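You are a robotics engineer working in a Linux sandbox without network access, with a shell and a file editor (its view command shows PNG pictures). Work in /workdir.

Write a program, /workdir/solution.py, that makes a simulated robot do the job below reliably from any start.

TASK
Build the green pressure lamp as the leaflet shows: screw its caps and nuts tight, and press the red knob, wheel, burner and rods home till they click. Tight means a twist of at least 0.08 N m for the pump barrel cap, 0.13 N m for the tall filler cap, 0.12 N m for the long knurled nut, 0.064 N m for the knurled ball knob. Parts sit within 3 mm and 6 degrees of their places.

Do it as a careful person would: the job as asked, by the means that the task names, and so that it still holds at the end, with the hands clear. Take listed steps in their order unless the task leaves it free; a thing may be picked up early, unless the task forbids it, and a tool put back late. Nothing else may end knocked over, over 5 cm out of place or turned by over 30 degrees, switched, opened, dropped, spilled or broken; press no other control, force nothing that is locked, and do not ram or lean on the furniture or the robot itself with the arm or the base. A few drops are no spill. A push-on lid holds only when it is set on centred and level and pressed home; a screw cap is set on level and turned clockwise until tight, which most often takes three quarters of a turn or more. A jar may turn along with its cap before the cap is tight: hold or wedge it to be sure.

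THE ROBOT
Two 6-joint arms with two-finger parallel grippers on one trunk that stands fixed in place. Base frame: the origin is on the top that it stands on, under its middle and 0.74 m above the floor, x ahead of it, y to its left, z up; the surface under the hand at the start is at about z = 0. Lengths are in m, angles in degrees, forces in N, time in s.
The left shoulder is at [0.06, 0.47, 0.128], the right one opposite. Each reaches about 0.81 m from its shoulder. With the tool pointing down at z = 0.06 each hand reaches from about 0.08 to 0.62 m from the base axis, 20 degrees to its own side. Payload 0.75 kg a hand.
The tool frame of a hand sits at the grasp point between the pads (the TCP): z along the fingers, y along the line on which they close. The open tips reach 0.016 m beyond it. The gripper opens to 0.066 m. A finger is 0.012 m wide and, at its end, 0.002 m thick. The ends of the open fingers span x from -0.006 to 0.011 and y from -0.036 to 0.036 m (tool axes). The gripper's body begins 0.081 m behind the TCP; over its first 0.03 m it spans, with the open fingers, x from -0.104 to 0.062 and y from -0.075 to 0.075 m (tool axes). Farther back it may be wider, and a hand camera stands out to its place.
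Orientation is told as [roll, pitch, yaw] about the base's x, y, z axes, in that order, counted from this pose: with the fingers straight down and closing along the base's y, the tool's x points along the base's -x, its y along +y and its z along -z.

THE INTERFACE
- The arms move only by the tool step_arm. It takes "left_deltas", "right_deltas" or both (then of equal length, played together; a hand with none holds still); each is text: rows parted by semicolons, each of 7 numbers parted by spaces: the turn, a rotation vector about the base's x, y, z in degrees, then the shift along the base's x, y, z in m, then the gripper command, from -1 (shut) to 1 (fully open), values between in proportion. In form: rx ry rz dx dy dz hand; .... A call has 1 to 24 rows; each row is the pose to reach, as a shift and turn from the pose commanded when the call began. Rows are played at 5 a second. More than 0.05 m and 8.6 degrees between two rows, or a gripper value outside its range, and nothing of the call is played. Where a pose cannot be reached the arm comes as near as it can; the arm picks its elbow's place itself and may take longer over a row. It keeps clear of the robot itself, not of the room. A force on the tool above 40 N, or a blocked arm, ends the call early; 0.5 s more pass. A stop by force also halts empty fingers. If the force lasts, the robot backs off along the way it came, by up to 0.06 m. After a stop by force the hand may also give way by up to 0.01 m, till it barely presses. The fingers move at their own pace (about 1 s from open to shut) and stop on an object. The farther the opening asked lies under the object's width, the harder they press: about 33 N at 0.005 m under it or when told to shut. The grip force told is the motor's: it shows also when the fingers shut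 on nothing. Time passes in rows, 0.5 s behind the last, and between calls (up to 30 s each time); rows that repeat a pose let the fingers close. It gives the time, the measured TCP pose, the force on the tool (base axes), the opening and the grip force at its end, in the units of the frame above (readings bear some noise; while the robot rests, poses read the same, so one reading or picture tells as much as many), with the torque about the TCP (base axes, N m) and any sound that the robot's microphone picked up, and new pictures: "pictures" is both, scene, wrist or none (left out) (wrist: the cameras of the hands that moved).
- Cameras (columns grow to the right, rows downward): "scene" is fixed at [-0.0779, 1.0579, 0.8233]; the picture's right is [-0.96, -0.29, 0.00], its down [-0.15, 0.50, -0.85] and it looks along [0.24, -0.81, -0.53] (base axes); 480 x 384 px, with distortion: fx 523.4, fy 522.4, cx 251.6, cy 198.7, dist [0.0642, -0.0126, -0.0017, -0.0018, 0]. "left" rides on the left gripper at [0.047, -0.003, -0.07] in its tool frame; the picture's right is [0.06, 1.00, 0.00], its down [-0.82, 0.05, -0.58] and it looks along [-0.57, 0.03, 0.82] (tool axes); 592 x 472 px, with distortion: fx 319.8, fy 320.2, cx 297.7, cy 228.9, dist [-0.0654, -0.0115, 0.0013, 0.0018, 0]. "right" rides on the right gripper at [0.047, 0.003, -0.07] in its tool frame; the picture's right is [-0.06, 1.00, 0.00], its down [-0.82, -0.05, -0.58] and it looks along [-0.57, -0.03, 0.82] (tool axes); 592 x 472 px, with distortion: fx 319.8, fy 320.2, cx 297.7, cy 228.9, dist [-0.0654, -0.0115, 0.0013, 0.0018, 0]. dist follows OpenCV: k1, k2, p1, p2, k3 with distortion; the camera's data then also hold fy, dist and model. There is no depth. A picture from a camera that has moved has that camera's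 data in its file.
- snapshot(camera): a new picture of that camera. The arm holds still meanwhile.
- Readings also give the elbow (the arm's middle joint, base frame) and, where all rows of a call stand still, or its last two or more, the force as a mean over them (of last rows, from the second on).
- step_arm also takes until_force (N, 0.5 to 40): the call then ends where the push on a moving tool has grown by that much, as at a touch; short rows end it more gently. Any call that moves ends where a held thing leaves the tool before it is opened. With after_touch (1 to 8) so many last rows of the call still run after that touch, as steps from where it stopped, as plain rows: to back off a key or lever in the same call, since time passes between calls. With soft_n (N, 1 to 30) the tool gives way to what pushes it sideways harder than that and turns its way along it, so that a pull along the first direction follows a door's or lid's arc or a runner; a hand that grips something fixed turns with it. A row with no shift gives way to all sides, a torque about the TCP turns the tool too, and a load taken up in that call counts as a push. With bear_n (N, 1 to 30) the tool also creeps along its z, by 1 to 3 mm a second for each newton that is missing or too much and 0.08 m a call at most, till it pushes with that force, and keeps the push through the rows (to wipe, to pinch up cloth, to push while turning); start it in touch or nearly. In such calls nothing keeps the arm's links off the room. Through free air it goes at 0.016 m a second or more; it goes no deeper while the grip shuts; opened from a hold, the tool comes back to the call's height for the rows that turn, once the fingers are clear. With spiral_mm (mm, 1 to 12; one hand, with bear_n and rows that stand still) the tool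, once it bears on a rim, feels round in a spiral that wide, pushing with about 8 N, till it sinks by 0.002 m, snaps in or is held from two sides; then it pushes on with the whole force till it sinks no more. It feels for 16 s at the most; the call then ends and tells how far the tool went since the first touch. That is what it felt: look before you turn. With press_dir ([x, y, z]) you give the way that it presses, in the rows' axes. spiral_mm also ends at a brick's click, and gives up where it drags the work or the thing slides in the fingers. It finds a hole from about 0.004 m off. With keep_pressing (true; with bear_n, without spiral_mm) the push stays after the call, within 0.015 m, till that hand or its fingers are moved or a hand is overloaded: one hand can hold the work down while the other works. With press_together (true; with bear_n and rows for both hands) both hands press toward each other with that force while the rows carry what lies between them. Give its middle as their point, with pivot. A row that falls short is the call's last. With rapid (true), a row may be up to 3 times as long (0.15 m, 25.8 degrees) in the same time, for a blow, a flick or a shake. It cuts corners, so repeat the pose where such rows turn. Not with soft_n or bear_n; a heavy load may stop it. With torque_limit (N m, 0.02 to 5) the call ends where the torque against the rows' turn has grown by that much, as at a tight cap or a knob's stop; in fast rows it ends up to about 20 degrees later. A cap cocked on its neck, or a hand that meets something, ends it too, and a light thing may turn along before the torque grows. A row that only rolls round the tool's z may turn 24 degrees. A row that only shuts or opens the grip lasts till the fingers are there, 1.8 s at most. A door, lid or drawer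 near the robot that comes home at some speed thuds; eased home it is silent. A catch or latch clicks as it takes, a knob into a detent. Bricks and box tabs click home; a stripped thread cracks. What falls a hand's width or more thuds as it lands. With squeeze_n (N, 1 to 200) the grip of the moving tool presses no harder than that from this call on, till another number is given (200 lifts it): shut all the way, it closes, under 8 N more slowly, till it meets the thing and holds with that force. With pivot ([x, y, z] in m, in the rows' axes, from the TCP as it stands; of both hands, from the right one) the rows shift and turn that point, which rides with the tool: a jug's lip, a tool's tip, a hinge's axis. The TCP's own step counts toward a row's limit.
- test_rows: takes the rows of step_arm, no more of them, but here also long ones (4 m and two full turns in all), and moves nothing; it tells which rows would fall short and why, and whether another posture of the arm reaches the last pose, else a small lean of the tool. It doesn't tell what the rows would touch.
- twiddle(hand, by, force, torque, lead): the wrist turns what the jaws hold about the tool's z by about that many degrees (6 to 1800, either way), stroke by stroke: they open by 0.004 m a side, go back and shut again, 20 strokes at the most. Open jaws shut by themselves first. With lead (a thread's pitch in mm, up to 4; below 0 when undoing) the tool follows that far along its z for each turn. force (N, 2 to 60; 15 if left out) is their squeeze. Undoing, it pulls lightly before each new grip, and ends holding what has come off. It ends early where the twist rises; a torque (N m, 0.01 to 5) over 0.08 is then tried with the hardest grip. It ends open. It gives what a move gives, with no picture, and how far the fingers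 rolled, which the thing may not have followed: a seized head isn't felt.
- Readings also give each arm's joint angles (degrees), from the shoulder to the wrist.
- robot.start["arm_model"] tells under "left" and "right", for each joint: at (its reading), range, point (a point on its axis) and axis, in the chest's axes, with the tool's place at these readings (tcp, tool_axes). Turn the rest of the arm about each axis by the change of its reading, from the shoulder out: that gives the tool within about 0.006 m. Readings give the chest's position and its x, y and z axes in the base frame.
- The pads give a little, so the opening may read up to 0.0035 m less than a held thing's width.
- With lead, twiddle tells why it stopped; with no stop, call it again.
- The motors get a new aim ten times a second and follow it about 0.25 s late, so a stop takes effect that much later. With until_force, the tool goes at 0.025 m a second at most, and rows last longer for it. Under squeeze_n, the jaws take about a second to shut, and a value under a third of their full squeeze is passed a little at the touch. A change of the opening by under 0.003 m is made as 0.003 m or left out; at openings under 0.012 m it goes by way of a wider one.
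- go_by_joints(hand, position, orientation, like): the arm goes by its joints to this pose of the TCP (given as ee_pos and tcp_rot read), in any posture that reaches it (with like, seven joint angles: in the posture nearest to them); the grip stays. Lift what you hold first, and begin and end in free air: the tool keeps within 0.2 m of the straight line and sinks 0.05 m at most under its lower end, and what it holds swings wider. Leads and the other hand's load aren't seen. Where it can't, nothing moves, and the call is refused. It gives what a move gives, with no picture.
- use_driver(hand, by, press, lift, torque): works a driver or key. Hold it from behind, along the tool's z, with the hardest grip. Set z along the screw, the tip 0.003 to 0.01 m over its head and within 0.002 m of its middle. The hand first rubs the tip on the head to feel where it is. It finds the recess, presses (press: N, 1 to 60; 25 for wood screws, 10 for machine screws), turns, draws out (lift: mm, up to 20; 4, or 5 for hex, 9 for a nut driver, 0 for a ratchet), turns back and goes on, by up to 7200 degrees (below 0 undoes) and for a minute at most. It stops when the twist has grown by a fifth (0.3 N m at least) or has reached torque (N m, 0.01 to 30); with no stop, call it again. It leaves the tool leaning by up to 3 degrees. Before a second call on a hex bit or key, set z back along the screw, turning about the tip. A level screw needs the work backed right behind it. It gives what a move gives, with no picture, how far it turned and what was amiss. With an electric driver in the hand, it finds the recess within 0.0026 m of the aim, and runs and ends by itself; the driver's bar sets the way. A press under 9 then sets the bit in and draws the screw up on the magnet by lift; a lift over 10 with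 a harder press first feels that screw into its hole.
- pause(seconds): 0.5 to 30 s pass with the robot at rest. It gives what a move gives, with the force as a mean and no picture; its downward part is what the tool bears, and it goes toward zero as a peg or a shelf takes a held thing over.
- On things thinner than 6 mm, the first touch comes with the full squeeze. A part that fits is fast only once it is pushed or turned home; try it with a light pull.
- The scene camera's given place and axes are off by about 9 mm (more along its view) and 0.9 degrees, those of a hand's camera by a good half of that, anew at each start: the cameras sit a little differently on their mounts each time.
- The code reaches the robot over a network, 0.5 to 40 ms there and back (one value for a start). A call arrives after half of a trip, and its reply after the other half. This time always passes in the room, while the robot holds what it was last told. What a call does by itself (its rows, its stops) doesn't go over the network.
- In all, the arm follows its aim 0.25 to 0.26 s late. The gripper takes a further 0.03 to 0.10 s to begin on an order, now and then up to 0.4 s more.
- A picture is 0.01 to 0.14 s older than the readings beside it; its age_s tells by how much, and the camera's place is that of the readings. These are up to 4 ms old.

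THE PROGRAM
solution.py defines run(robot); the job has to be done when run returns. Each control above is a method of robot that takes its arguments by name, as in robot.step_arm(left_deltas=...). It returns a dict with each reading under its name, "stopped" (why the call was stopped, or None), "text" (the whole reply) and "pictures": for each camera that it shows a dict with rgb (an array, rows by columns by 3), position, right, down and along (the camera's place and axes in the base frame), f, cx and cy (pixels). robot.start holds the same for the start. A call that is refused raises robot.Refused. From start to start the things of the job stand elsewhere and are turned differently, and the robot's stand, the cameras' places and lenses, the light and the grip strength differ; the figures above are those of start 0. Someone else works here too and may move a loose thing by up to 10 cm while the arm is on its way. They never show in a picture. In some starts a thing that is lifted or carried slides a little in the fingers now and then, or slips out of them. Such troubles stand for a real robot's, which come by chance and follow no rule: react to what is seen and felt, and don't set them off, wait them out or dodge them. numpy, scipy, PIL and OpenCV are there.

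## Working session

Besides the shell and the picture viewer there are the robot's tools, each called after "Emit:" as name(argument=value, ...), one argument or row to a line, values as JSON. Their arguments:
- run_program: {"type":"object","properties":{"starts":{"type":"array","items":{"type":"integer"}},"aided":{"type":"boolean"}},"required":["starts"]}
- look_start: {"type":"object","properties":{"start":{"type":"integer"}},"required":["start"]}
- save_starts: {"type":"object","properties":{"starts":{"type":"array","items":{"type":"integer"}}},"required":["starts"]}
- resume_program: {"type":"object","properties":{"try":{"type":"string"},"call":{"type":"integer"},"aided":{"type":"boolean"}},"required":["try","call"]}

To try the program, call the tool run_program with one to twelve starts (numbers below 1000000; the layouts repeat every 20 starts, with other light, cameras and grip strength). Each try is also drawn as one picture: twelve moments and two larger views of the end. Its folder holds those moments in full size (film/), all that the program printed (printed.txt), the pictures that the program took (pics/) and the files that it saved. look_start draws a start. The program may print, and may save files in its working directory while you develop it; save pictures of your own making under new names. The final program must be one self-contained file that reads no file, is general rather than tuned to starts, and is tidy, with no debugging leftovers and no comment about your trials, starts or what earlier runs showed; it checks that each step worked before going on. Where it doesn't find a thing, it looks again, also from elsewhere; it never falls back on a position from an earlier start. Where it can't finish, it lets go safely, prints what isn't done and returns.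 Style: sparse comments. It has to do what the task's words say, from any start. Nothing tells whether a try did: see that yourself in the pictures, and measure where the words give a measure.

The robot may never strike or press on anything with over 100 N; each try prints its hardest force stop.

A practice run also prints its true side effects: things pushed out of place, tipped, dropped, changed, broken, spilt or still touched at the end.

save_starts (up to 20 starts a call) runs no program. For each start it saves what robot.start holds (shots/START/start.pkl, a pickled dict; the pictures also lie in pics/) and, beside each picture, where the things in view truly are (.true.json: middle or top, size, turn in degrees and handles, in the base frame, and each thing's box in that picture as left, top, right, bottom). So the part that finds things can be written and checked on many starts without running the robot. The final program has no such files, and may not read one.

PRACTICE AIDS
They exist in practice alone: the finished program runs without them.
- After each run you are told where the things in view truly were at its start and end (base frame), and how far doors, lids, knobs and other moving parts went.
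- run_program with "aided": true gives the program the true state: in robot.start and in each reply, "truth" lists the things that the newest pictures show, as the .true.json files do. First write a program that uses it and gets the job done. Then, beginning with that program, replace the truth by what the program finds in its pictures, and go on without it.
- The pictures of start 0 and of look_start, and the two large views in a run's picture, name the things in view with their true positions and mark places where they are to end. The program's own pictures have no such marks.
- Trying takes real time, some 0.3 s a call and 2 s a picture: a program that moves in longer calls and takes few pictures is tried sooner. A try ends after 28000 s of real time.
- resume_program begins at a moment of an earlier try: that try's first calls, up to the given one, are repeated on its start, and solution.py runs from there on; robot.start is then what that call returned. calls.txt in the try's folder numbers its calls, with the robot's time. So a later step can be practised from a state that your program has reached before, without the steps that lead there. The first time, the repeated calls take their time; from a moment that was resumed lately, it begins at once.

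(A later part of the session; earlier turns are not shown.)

View /tmp/a.png

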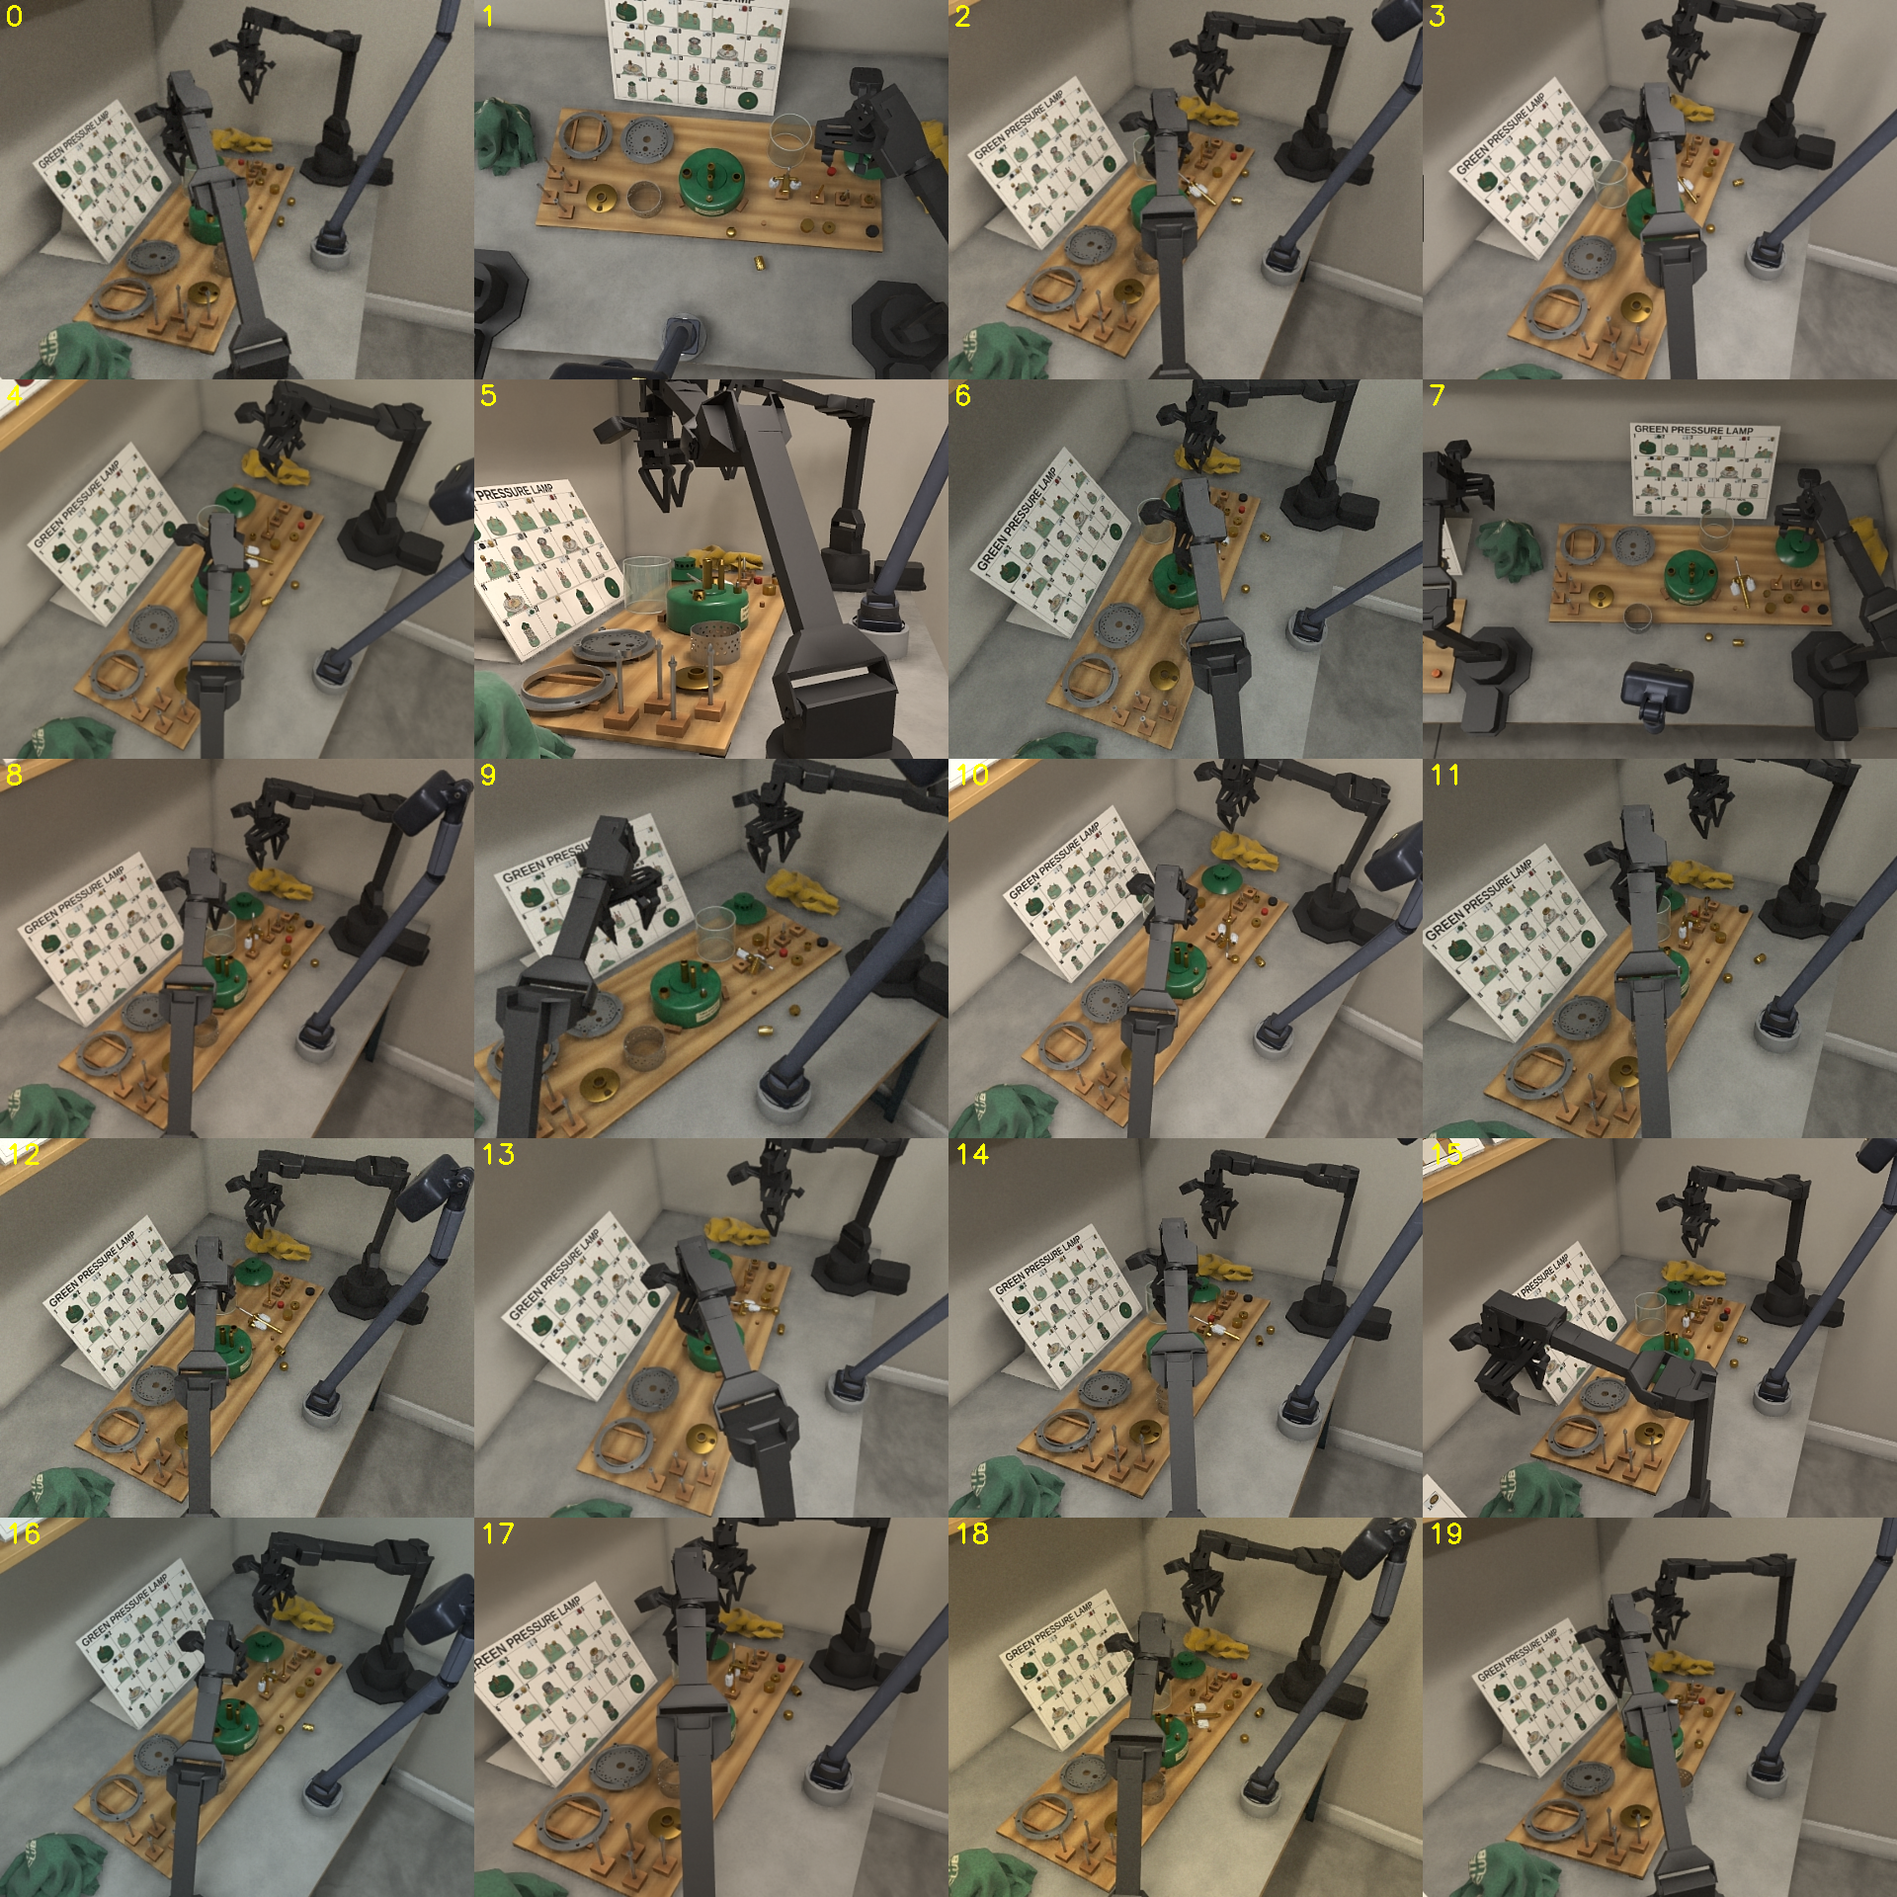

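View /tmp/b.png

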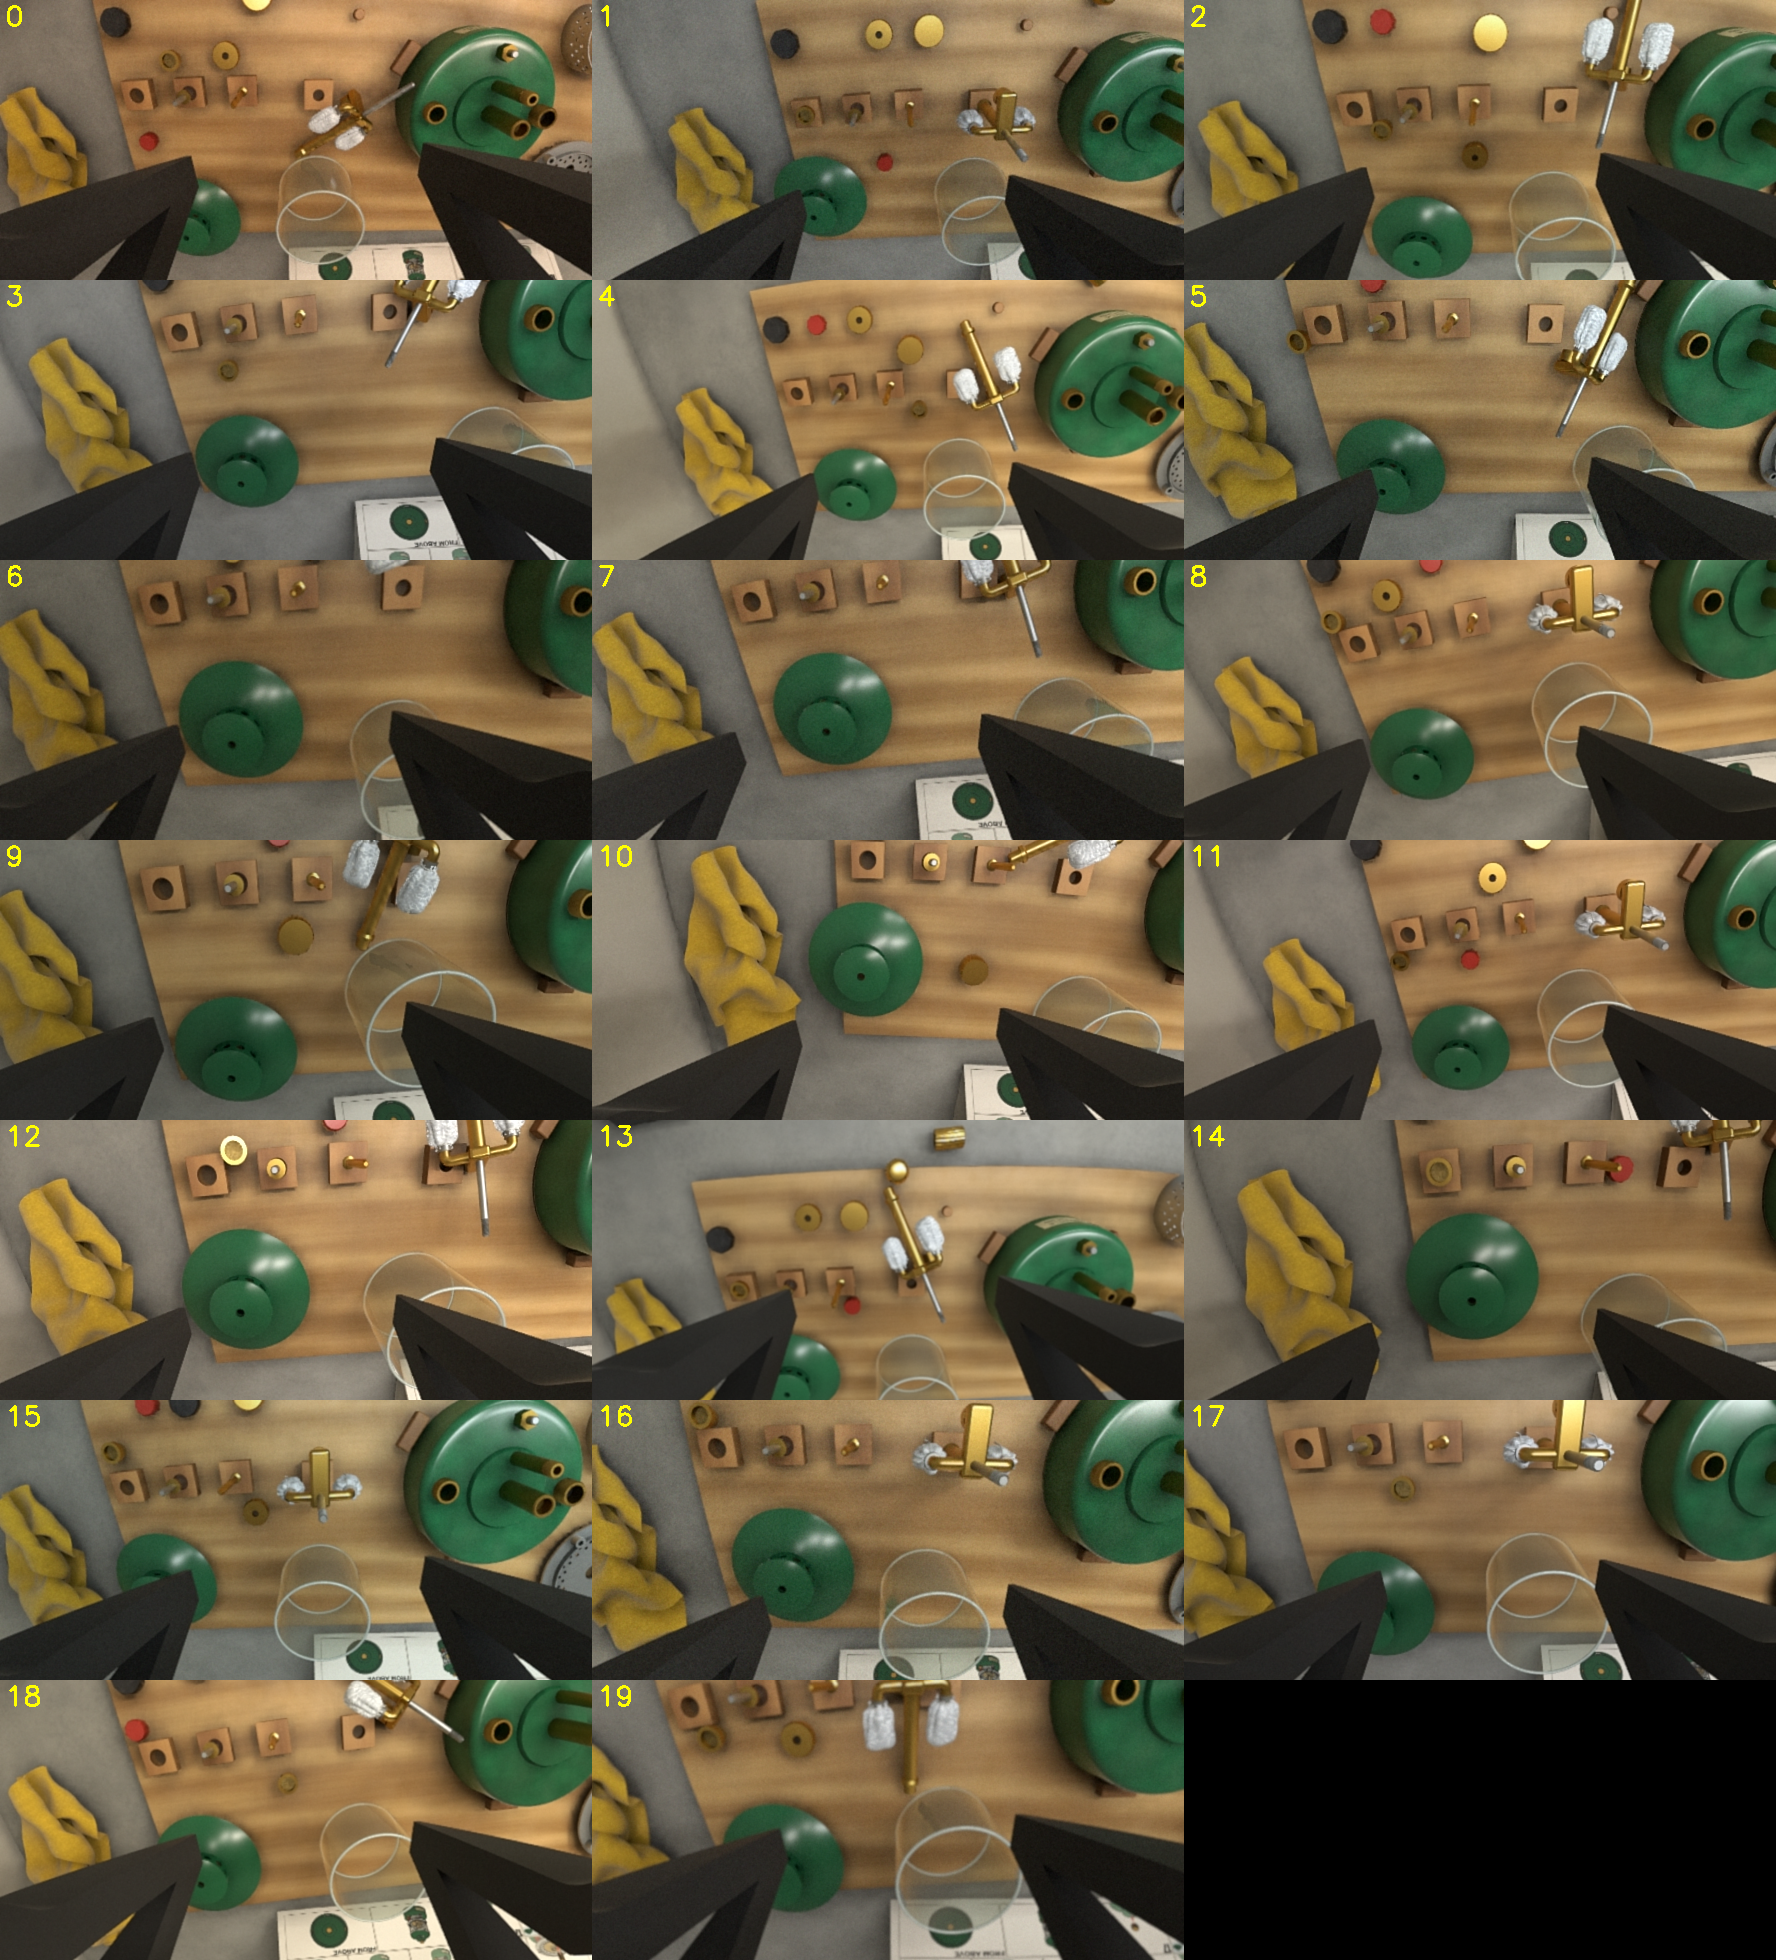

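```bash
cd /workdir; cat > solution.py <<'E'
import numpy as np, time, os, pickle, sys
from scipy.spatial.transform import Rotation as Rot
R0=np.diag([-1.,1.,-1.])
def pose(r,s):
    return np.array(r[s+'_ee_pos']), Rot.from_euler('xyz',r[s+'_tcp_rot'],degrees=True).as_matrix()@R0
class H:
    def __init__(s,robot): s.r=robot; s.last=robot.start; s.log=[]
    def move(s,side,p,R,g=1,pic=None):
        p0,R1=pose(s.last,side)
        d=np.array(p)-p0; rv=Rot.from_matrix(R@R1.T).as_rotvec(degrees=True)
        n=int(max(1,np.ceil(np.linalg.norm(d)/0.03),np.ceil(np.linalg.norm(rv)/7)))
        rows=';'.join(' '.join('%.5f'%v for v in [*(rv*(i+1)/n),*(d*(i+1)/n),g]) for i in range(n))
        kw={side+'_deltas':rows}
        if pic: kw['pictures']=pic
        t=time.time()
        s.last=s.r.step_arm(**kw)
        print('move',side,np.round(p,3),'->',s.last[side+'_ee_pos'],s.last[side+'_tcp_rot'],s.last['stopped'],s.last['clock'],'wall',round(time.time()-t,2))
        s.log.append(s.last)
        return s.last
def E(r,p,y): return Rot.from_euler('xyz',[r,p,y],degrees=True).as_matrix()@R0
def run(robot):
    print(os.getcwd(), os.listdir('.'), sys.version, os.cpu_count())
    print([a for a in dir(robot) if not a.startswith('_')])
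    h=H(robot)
    h.move('right',[0.25,-0.42,0.33],E(0,0,0))
    for (x,y,z) in [(0.45,0.0,0.30),(0.52,0.09,0.25),(0.52,-0.0,0.25),(0.52,-0.1,0.25),(0.48,-0.1,0.17),(0.48,-0.0,0.17),(0.48,0.09,0.17)]:
        r=h.move('left',[x,y,z],E(0,-10,0),pic='wrist')
    print(r['text']); print(r.keys()); print(r.get('truth'))
    t=time.time(); r=robot.snapshot(camera='left'); print(time.time()-t, r.keys(), r['text'])
    pickle.dump(h.log,open('log.pkl','wb'))
E
```

```text
(no output)
```

Emit:
run_program(
  starts=[0],
  aided=true,
)

```text
start 0: the program ran to its end; ended at 8 s after 9 calls; force stops 0; side effects: none; picture: runs/002_start0/film.png
truly, at the start (base frame, m): leather-cupped plunger middle [0.3, -0.345, 0.045], turned -90.0 degrees; fuel strainer middle [0.265, -0.359, 0.023], turned 176.0 degrees; perforated collar middle [0.229, 0.117, 0.035], turned 16.0 degrees; burner plate middle [0.42, 0.145, 0.029], turned -90.0 degrees; brass heat baffle middle [0.255, 0.232, 0.027], turned -90.0 degrees; straight generator middle [0.3, -0.285, 0.057], turned -90.0 degrees; clean glass globe middle [0.43, -0.2, 0.062], turned -90.0 degrees; frame top ring middle [0.42, 0.3, 0.027], turned -90.0 degrees; green enamel hood middle [0.471, -0.37, 0.039], turned 122.0 degrees; pump barrel cap middle [0.263, -0.3, 0.019], turned 107.0 degrees; red pump knob middle [0.356, -0.407, 0.02], turned 177.0 degrees; tall filler cap middle [0.207, -0.263, 0.023], turned -112.0 degrees; black valve handwheel middle [0.225, -0.415, 0.019], turned -90.0 degrees; long knurled nut middle [0.154, -0.115, 0.011], turned -84.0 degrees; twin-mantle burner middle [0.324, -0.168, 0.032], turned -130.0 degrees; frame rod middle [0.215, 0.31, 0.059], turned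 -90.0 degrees
truly, at the end (base frame, m): leather-cupped plunger middle [0.3, -0.345, 0.045], turned -90.0 degrees; fuel strainer middle [0.265, -0.359, 0.023], turned 176.0 degrees; perforated collar middle [0.229, 0.117, 0.035], turned 16.0 degrees; burner plate middle [0.42, 0.145, 0.029], turned -90.0 degrees; brass heat baffle middle [0.255, 0.232, 0.027], turned -90.0 degrees; straight generator middle [0.3, -0.285, 0.057], turned -90.0 degrees; clean glass globe middle [0.43, -0.2, 0.062], turned -90.0 degrees; frame top ring middle [0.42, 0.3, 0.027], turned -90.0 degrees; green enamel hood middle [0.471, -0.37, 0.039], turned 122.0 degrees; pump barrel cap middle [0.263, -0.3, 0.019], turned 107.0 degrees; red pump knob middle [0.356, -0.407, 0.02], turned 177.0 degrees; tall filler cap middle [0.207, -0.263, 0.023], turned -112.0 degrees; black valve handwheel middle [0.225, -0.415, 0.019], turned -90.0 degrees; long knurled nut middle [0.154, -0.115, 0.011], turned -84.0 degrees; twin-mantle burner middle [0.324, -0.168, 0.032], turned -130.0 degrees; frame rod middle [0.215, 0.31, 0.059], turned -90.0 degrees
sition', 'chest axes', 'truth', 'pictures'])
[{'name': 'leather-cupped plunger', 'centre': [0.3, -0.345, 0.045], 'size': [0.015, 0.015, 0.066], 'yaw': -90.0, 'tilt': 0, 'foot_top_z': [0.012, 0.078]}, {'name': 'fuel strainer', 'centre': [0.265, -0.359, 0.023], 'size': [0.021, 0.021, 0.021], 'yaw': 176.0, 'tilt': 0, 'foot_top_z': [0.012, 0.033]}, {'name': 'perforated collar', 'centre': [0.229, 0.117, 0.035], 'size': [0.081, 0.081, 0.046], 'yaw': 16.0, 'tilt': 0, 'foot_top_z': [0.012, 0.058]}, {'name': 'burner plate', 'centre': [0.42, 0.145, 0.029], 'size': [0.134, 0.134, 0.013], 'yaw': -90.0, 'tilt': 0, 'foot_top_z': [0.022, 0.035]}, {'name': 'brass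 heat baffle', 'centre': [0.255, 0.232, 0.027], 'size': [0.074, 0.074, 0.01], 'yaw': -90.0, 'tilt': 0, 'foot_top_z': [0.022, 0.033]}, {'name': 'straight generator', 'centre': [0.3, -0.285, 0.057], 'size': [0.01, 0.01, 0.082], 'yaw': -90.0, 'tilt': 0, 'foot_top_z': [0.016, 0.098]}, {'name': 'clean glass globe', 'centre': [0.43, -0.2, 0.062], 'size': [0.098, 0.098, 0.1], 'yaw': -90.0, 'tilt': 0, 'foot_top_z': [0.012, 0.112]}, {'name': 'frame top ring', 'centre': [0.42, 0.3, 0.027], 'size': [0.134, 0.134, 0.01], 'yaw': -90.0, 'tilt': 0, 'foot_top_z': [0.022, 0.032]}, {'name': 'green enamel hood', 'centre': [0.471, -0.37, 0.039], 'size': [0.131, 0.131, 0.053], 'yaw': 122.0, 'tilt': 0, 'foot_top_z': [0.012, 0.065]}, {'name': 'pump barrel cap', 'centre': [0.263, -0.3, 0.019], 'size': [0.029, 0.029, 0.014], 'yaw': 107.0, 'tilt': 0, 'foot_top_z': [0.012, 0.026]}, {'name': 'red pump knob', 'centre': [0.356, -0.407, 0.02], 'size': [0.021, 0.021, 0.015], 'yaw': 177.0, 'tilt': 0, 'foot_top_z': [0.012, 0.027]}, {'name': 'tall filler cap', 'centre': [0.207, -0.263, 0.023], 'size': [0.031, 0.031, 0.021], 'yaw': -112.0, 'tilt': 0, 'foot_top_z': [0.012, 0.033]}, {'name': 'black valve handwheel', 'centre': [0.225, -0.415, 0.019], 'size': [0.03, 0.03, 0.013], 'yaw': -90.0, 'tilt': 0, 'foot_top_z': [0.012, 0.025]}, {'name': 'long knurled nut', 'centre': [0.154, -0.115, 0.011], 'size': [0.021, 0.021, 0.03], 'yaw': -84.0, 'tilt': 90, 'foot_top_z': [0.0, 0.021]}, {'name': 'twin-mantle burner', 'centre': [0.324, -0.168, 0.032], 'size': [0.075, 0.046, 0.158], 'yaw': -130.0, 'tilt': 71, 'foot_top_z': [-0.031, 0.094]}, {'name': 'frame rod', 'centre': [0.215, 0.31, 0.059], 'size': [0.01, 0.01, 0.094], 'yaw': -90.0, 'tilt': 0, 'foot_top_z': [0.012, 0.106]}]
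0.9716219902038574 dict_keys(['stopped', 'text', 'taken', 'truth', 'pictures']) taken
```

```bash
cd /workdir; ls -R runs | head -60; cut -c1-400 runs/002_start0/printed.txt; cat runs/002_start0/calls.txt | cut -c1-200
```

```text
runs:
002_start0

runs/002_start0:
calls.txt
film
film.png
log.pkl
pics
printed.txt
solution.py

runs/002_start0/film:
00_0s.png
01_0s.png
02_0s.png
03_5s.png
04_5s.png
05_5s.png
06_5s.png
07_5s.png
08_5s.png
09_8s.png
10_8s.png
11_8s.png

runs/002_start0/pics:
000_left.json
000_left.png
000_right.json
000_right.png
000_scene.json
000_scene.png
002_left.json
002_left.png
003_left.json
003_left.png
004_left.json
004_left.png
005_left.json
005_left.png
007_left.json
007_left.png
008_left.json
008_left.png
009_left.json
009_left.png
010_left.json
010_left.png
/workdir/runs/002_start0 ['.link', 'solution.py', 'printed.txt', 'pics'] 3.13.15 (main, Aug  5 2026, 12:25:43) [GCC 15.3.0] 2
['Refused', 'start']
move right [ 0.25 -0.42  0.33] -> [0.2533, -0.4188, 0.3339] [0.3, 0.0, 0.1] None 2.0 wall 2.91
move left [0.45 0.   0.3 ] -> [0.3525, 0.054, 0.2556] [0.2, -0.1, -0.1] None 2.8 wall 2.09
move left [0.52 0.09 0.25] -> [0.3597, 0.0567, 0.2579] [-0.2, -0.9, -0.1] None 3.5 wall 1.95
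move left [ 0.52 -0.    0.25] -> [0.3603, 0.0571, 0.2573] [-0.2, -0.9, -0.1] None 4.3 wall 2.11
move left [ 0.52 -0.1   0.25] -> [0.3616, 0.0564, 0.2566] [-0.3, -0.9, -0.1] None 5.0 wall 2.17
move left [ 0.48 -0.1   0.17] -> [0.363, 0.0555, 0.2525] [0.1, -0.9, -0.1] None 5.8 wall 2.27
move left [ 0.48 -0.    0.17] -> [0.367, 0.0543, 0.251] [-0.2, -1.7, -0.1] None 6.5 wall 2.07
move left [0.48 0.09 0.17] -> [0.481, 0.0898, 0.1637] [0.2, -9.4, 0.0] None 8.1 wall 3.4
clock: 8.1
left_ee_pos: [0.481, 0.0898, 0.1637]
left_tcp_rot: [0.2, -9.4, 0.0]
left_force: [4.4, -4.4, 3.3]
left_moment: [0.11, 0.19, 0.04]
left_opening: 0.0659
left_grip_force: 0.0
left_joint angles: [44.4, 43.3, 0.0, 36.1, -6.7, 94.0, 43.5]
left_elbow: [0.2378, 0.296, 0.3062]
right_ee_pos: [0.2521, -0.4202, 0.3331]
right_tcp_rot: [0.3, 0.3, -0.1]
right_force: [3.0, 1.3, 2.2]
right_moment: [0.02, -0.16, -0.04]
right_opening: 0.0659
right_grip_force: 0.0
right_joint angles: [14.1, -26.4, 0.0, 95.0, 0.4, 111.7, 14.3]
right_elbow: [-0.018, -0.49, 0.4231]
left joints allow a turn about the tool's z of: [210.0, -130.0]
chest position: [0.0, 0.0001, 0.128]
chest axes: [[1.0, 0.0, 0.0], [0.0, 1.0, 0.0], [0.0, 0.0, 1.0]]
dict_keys(['stopped', 'text', 'clock', 'left_ee_pos', 'left_tcp_rot', 'left_force', 'left_moment', 'left_opening', 'left_grip_force', 'left_joint angles', 'left_elbow', 'right_ee_pos', 'right_tcp_rot', 'right_force', 'right_moment', 'right_opening', 'right_grip_force', 'right_joint angles', 'right_elbow', "left joints allow a turn about the tool's z of", 'chest position', 'chest axes', 'truth', 'p
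[{'name': 'leather-cupped plunger', 'centre': [0.3, -0.345, 0.045], 'size': [0.015, 0.015, 0.066], 'yaw': -90.0, 'tilt': 0, 'foot_top_z': [0.012, 0.078]}, {'name': 'fuel strainer', 'centre': [0.265, -0.359, 0.023], 'size': [0.021, 0.021, 0.021], 'yaw': 176.0, 'tilt': 0, 'foot_top_z': [0.012, 0.033]}, {'name': 'perforated collar', 'centre': [0.229, 0.117, 0.035], 'size': [0.081, 0.081, 0.046], 'yaw
0.9716219902038574 dict_keys(['stopped', 'text', 'taken', 'truth', 'pictures']) taken
1 2.0 s step_arm
2 2.8 s step_arm
3 3.5 s step_arm
4 4.3 s step_arm
5 5.0 s step_arm
6 5.8 s step_arm
7 6.5 s step_arm
8 8.1 s step_arm
9 8.1 s snapshot
```

View /workdir/runs/002_start0/film.png

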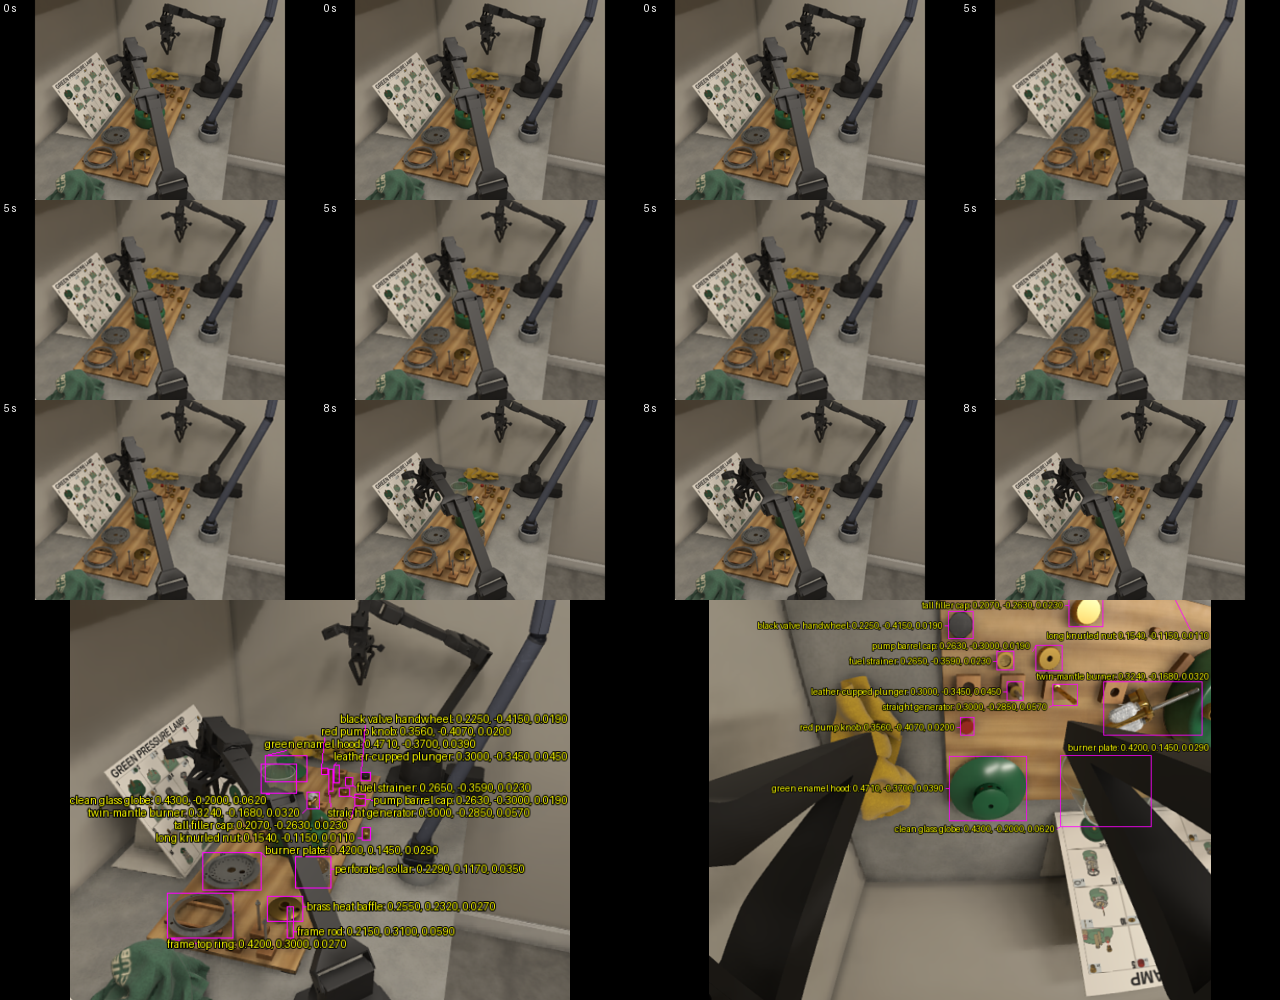

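```bash
cd /workdir; cat runs/002_start0/pics/009_left.json; python3 -c "
import pickle,cv2
L=pickle.load(open('runs/002_start0/log.pkl','rb'))
print(L[1]['text'][-700:])
im=L[-1]['pictures']['left']['rgb'][::-1,::-1,::-1]
cv2.imwrite('/tmp/a.png',cv2.resize(im,None,fx=2,fy=2,interpolation=cv2.INTER_CUBIC))
"
```

```text
{"position": [0.4237, 0.0872, 0.2248], "right": [-0.0598, 0.9982, -0.0062], "down": [0.7108, 0.047, 0.7018], "along": [0.7009, 0.0376, -0.7123], "f": 319.8, "cx": 297.7, "cy": 228.9, "fy": 320.2, "dist": [-0.0654, -0.0115, 0.0013, 0.0018, 0], "model": "radial", "age_s": 0.028} 0.0659
left_grip_force: 0.1
left_joint angles: [55.0, 43.3, 0.0, 16.8, -0.3, 120.1, 54.7]
left_elbow: [0.2031, 0.2661, 0.3061]
left hand out of reach, approached as far as the arm can: row 1 (row 1: the arm is stretched; short by 0.02 m and 2.0 degrees)
right_ee_pos: [0.2529, -0.4199, 0.3337]
right_tcp_rot: [0.3, 0.1, -0.1]
right_force: [4.8, 1.4, 3.8]
right_moment: [0.01, -0.19, -0.04]
right_opening: 0.0659
right_grip_force: 0.1
right_joint angles: [14.1, -26.3, 0.0, 94.8, 0.4, 111.6, 14.3]
right_elbow: [-0.0173, -0.489, 0.423]
left joints allow a turn about the tool's z of: [230.0, -120.0]
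chest position: [0.0, 0.0001, 0.128]
chest axes: [[1.0, 0.0, 0.0], [0.0, 1.0, 0.0], [0.0, 0.0, 1.0]]
```

View /tmp/a.png

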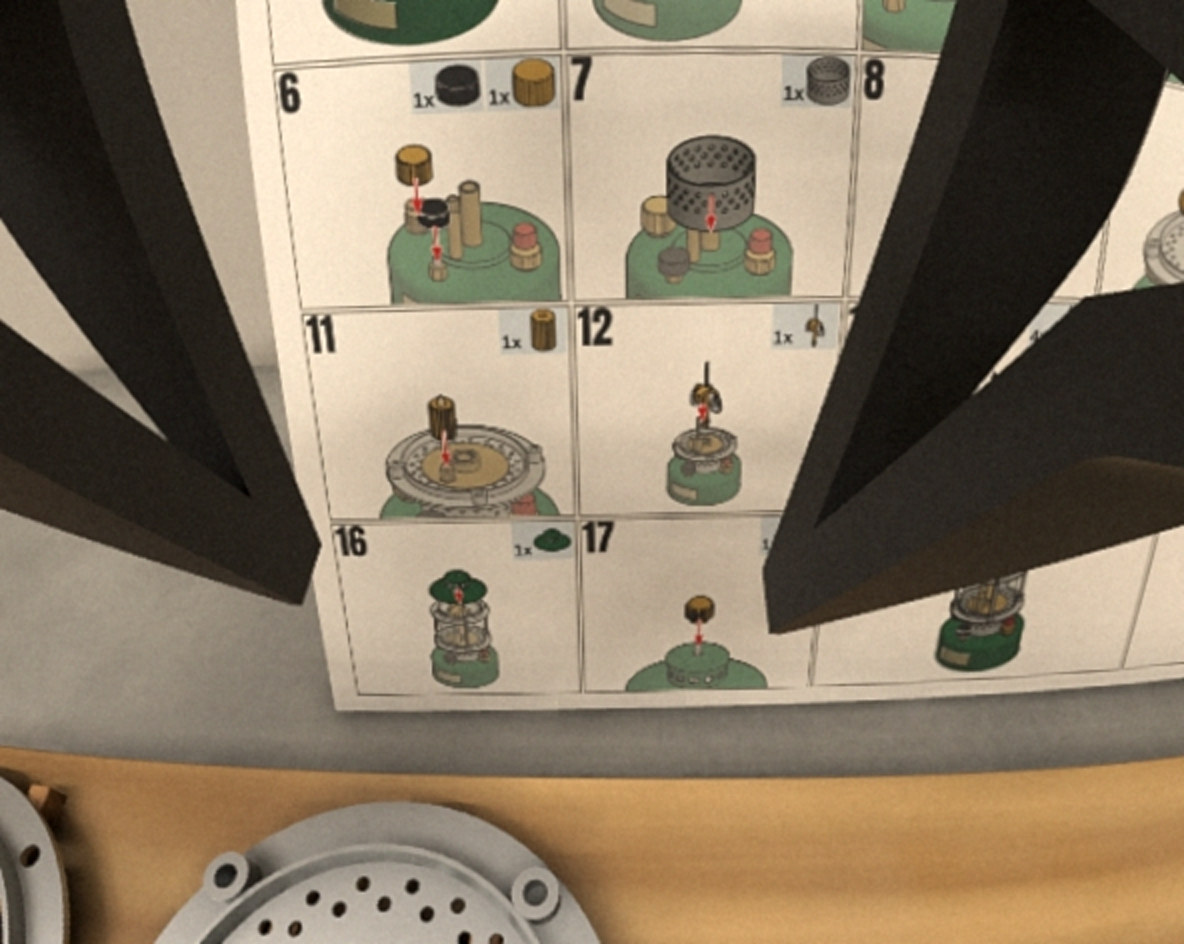

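```bash
mkdir -p /workdir/dev; cd /workdir/dev; cat > kin.py <<'E'
import numpy as np, pickle
from scipy.spatial.transform import Rotation as Rot
d=pickle.load(open('/workdir/shots/0/start.pkl','rb'))
for s in ('left','right'):
    m=d['arm_model'][s]
    at=np.radians(m['at']); P=np.array(m['point']); A=np.array(m['axis'])
    # unwind to zero
    R=np.eye(3); t=np.zeros(3)
    for i in range(7):
        if np.linalg.norm(A[i])==0: continue
        print(i, np.round(R@P[i]+t,4), np.round(R@A[i],4))
        Ri=Rot.from_rotvec(-at[i]*A[i]/np.linalg.norm(A[i])).as_matrix()
        t=t+R@(P[i]-Ri@P[i]); R=R@Ri
    print('tcp',R@m['tcp']+t); print(np.round(R@np.array(m['tool_axes']).T,3))
E
python3 kin.py
```

```text
0 [ 0.06   0.47  -0.048] [ 0.  0. -1.]
1 [0.06 0.47 0.  ] [1.e-04 1.e+00 0.e+00]
3 [0.1195 0.47   0.3001] [1.e-04 1.e+00 0.e+00]
4 [0.1195 0.47   0.5   ] [-1.e-04 -0.e+00 -1.e+00]
5 [0.1196 0.47   0.6001] [-1.0000e-04  1.0001e+00 -0.0000e+00]
6 [0.1197 0.47   0.7048] [-0. -0. -1.]
tcp [0.11967083 0.47000535 0.79979511]
[[ 1.     0.001 -0.001]
 [-0.001  1.     0.   ]
 [ 0.001 -0.     1.   ]]
0 [ 0.06  -0.47  -0.048] [0. 0. 1.]
1 [ 0.06 -0.47  0.  ] [-0.  1.  0.]
3 [ 0.1195 -0.47    0.3001] [-0.  1. -0.]
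4 [ 0.1195 -0.47    0.5   ] [-1.e-04  0.e+00  1.e+00]
5 [ 0.1195 -0.47    0.6001] [-1.e-04  1.e+00 -0.e+00]
6 [ 0.1196 -0.47    0.7048] [-1.e-04 -0.e+00  1.e+00]
tcp [ 0.11951539 -0.47001424  0.79981541]
[[ 1.    -0.001 -0.001]
 [ 0.001  1.    -0.   ]
 [ 0.001  0.     1.   ]]
```

```bash
cd /workdir/dev; cat > lib0.py <<'E'
import numpy as np, time, pickle
from scipy.spatial.transform import Rotation as Rot
R0=np.diag([-1.,1.,-1.])
def E(r,p,y): return Rot.from_euler('xyz',[r,p,y],degrees=True).as_matrix()@R0
def rv(v): return Rot.from_rotvec(v,degrees=True).as_matrix()
def pose(r,s): return np.array(r[s+'_ee_pos']), E(*r[s+'_tcp_rot'])
SH={'left':np.array([.06,.47,.128]),'right':np.array([.06,-.47,.128])}
def reach(side,p,R): return np.linalg.norm(np.array(p)-0.1997*R[:,2]-SH[side])
class H:
    def __init__(s,robot):
        s.r=robot; s.last=robot.start; s.log=[]; s.g={'left':1,'right':1}
        s.cmd={k:pose(s.last,k) for k in SH}
    def rows(s,side,rows,pic=None,tag='',**kw):
        kw[side+'_deltas']=';'.join(' '.join('%.5f'%v for v in r) for r in rows)
        if pic: kw['pictures']=pic
        t=time.time()
        s.last=r=s.r.step_arm(**kw)
        p,R=s.cmd[side]
        s.cmd[side]=(p+np.array(rows[-1][3:6]),rv(rows[-1][:3])@R)
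        s.g[side]=rows[-1][6]
        pm,Rm=pose(r,side)
        print(len(s.log),tag,side,'pos',r[side+'_ee_pos'],r[side+'_tcp_rot'],'err',np.round((pm-s.cmd[side][0])*1e3,1),np.round(Rot.from_matrix(Rm@s.cmd[side][1].T).as_rotvec(degrees=True),1),'F',r[side+'_force'],'op',r[side+'_opening'],r['stopped'],r['clock'],'w%.1f'%(time.time()-t), [l for l in r['text'].split('\n') if 'reach' in l or 'sound' in l])
        r['cmd']=s.cmd[side]; r['side']=side; r['tag']=tag
        s.log.append(r)
        return r
    def move(s,side,p,R,g=None,pic=None,tag='',hold=0,v=0.04,**kw):
        if g is None: g=s.g[side]
        if reach(side,p,R)>0.602: print('SKIP',side,p,reach(side,p,R)); return
        p0,R1=s.cmd[side]
        d=np.array(p)-p0; w=Rot.from_matrix(R@R1.T).as_rotvec(degrees=True)
        n=int(max(1,np.ceil(np.linalg.norm(d)/v),np.ceil(np.linalg.norm(w)/8.2)))
        if n+hold>24:
            s.move(side,p0+d/2,rv(w/2)@R1,g,v=v); return s.move(side,p,R,g,pic,tag,hold,v,**kw)
        return s.rows(side,[[*(w*min(n,i+1)/n),*(d*min(n,i+1)/n),g] for i in range(n+hold)],pic,tag,**kw)
    def look(s,side,tgt,dist,az,el,tag='',roll=0):
        """camera looks at tgt from dist; az = heading of view, el = depression angle"""
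        R=rv([0,0,az])@E(0,el-55.2,0)
        along=R@np.array([-.57,0,.82]); R=rv(along*roll)@R
        c=np.array(tgt)-dist*along
        p=c-R@np.array([.047,0,-.07])
        return s.move(side,p,R,pic='wrist',tag=tag,hold=1)
    def save(s): pickle.dump(s.log,open('log.pkl','wb'))
E
cat > /tmp/tri.py <<'E'
import pickle,numpy as np,cv2
def ray(c,u,v):
    K=np.array([[c['f'],0,c['cx']],[0,c['fy'],c['cy']],[0,0,1]])
    x,y=cv2.undistortPoints(np.array([[[u,v]]],float),K,np.array(c['dist']))[0,0]
    d=np.array(c['right'])*x+np.array(c['down'])*y+np.array(c['along']);return np.array(c['position']),d/np.linalg.norm(d)
def tri(rs):
    A=sum(np.eye(3)-np.outer(d,d) for o,d in rs);b=sum((np.eye(3)-np.outer(d,d))@o for o,d in rs);return np.linalg.solve(A,b)
S=lambda s:pickle.load(open(f'/workdir/shots/{s}/start.pkl','rb'))['pictures']
s0=S(0)['scene'];s9=S(9)['scene']
print('TL',tri([ray(s0,33.5,165),ray(s9,20,117)]))
print('TR',tri([ray(s0,119,100.5),ray(s9,179,55)]))
for u,v in((110,267),(174,184)):
    o,d=ray(s0,u,v);print(o-d*o[2]/d[2])
E
python3 /tmp/tri.py
```

```text
TL [0.69914732 0.18313824 0.24770196]
TR [ 0.7223957  -0.24780678  0.24124534]
[0.54502955 0.19143656 0.        ]
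[ 0.56135898 -0.22756434  0.        ]
```

```bash
cd /workdir; cat dev/lib0.py > solution.py; cat >> solution.py <<'E'
def run(robot):
    h=H(robot)
    def P(y,s): return np.array([0.553+0.16*s,y,0.245*s])
    for side,ys in (('left',(0.14,0.06,-0.02)),('right',(-0.18,-0.10))):
        for k,y in enumerate(ys):
            for s in ((0.68,0.47,0.27) if k%2==0 else (0.27,0.47,0.68)):
                h.look(side,P(y,s),0.145 if s>0.3 else 0.175,0,35 if s>0.3 else 45,tag='leaf')
        h.move(side,[0.3,0.3 if side=='left' else -0.3,0.28],E(0,0,0),pic='wrist')
    h.save()
E
```

```text
(no output)
```

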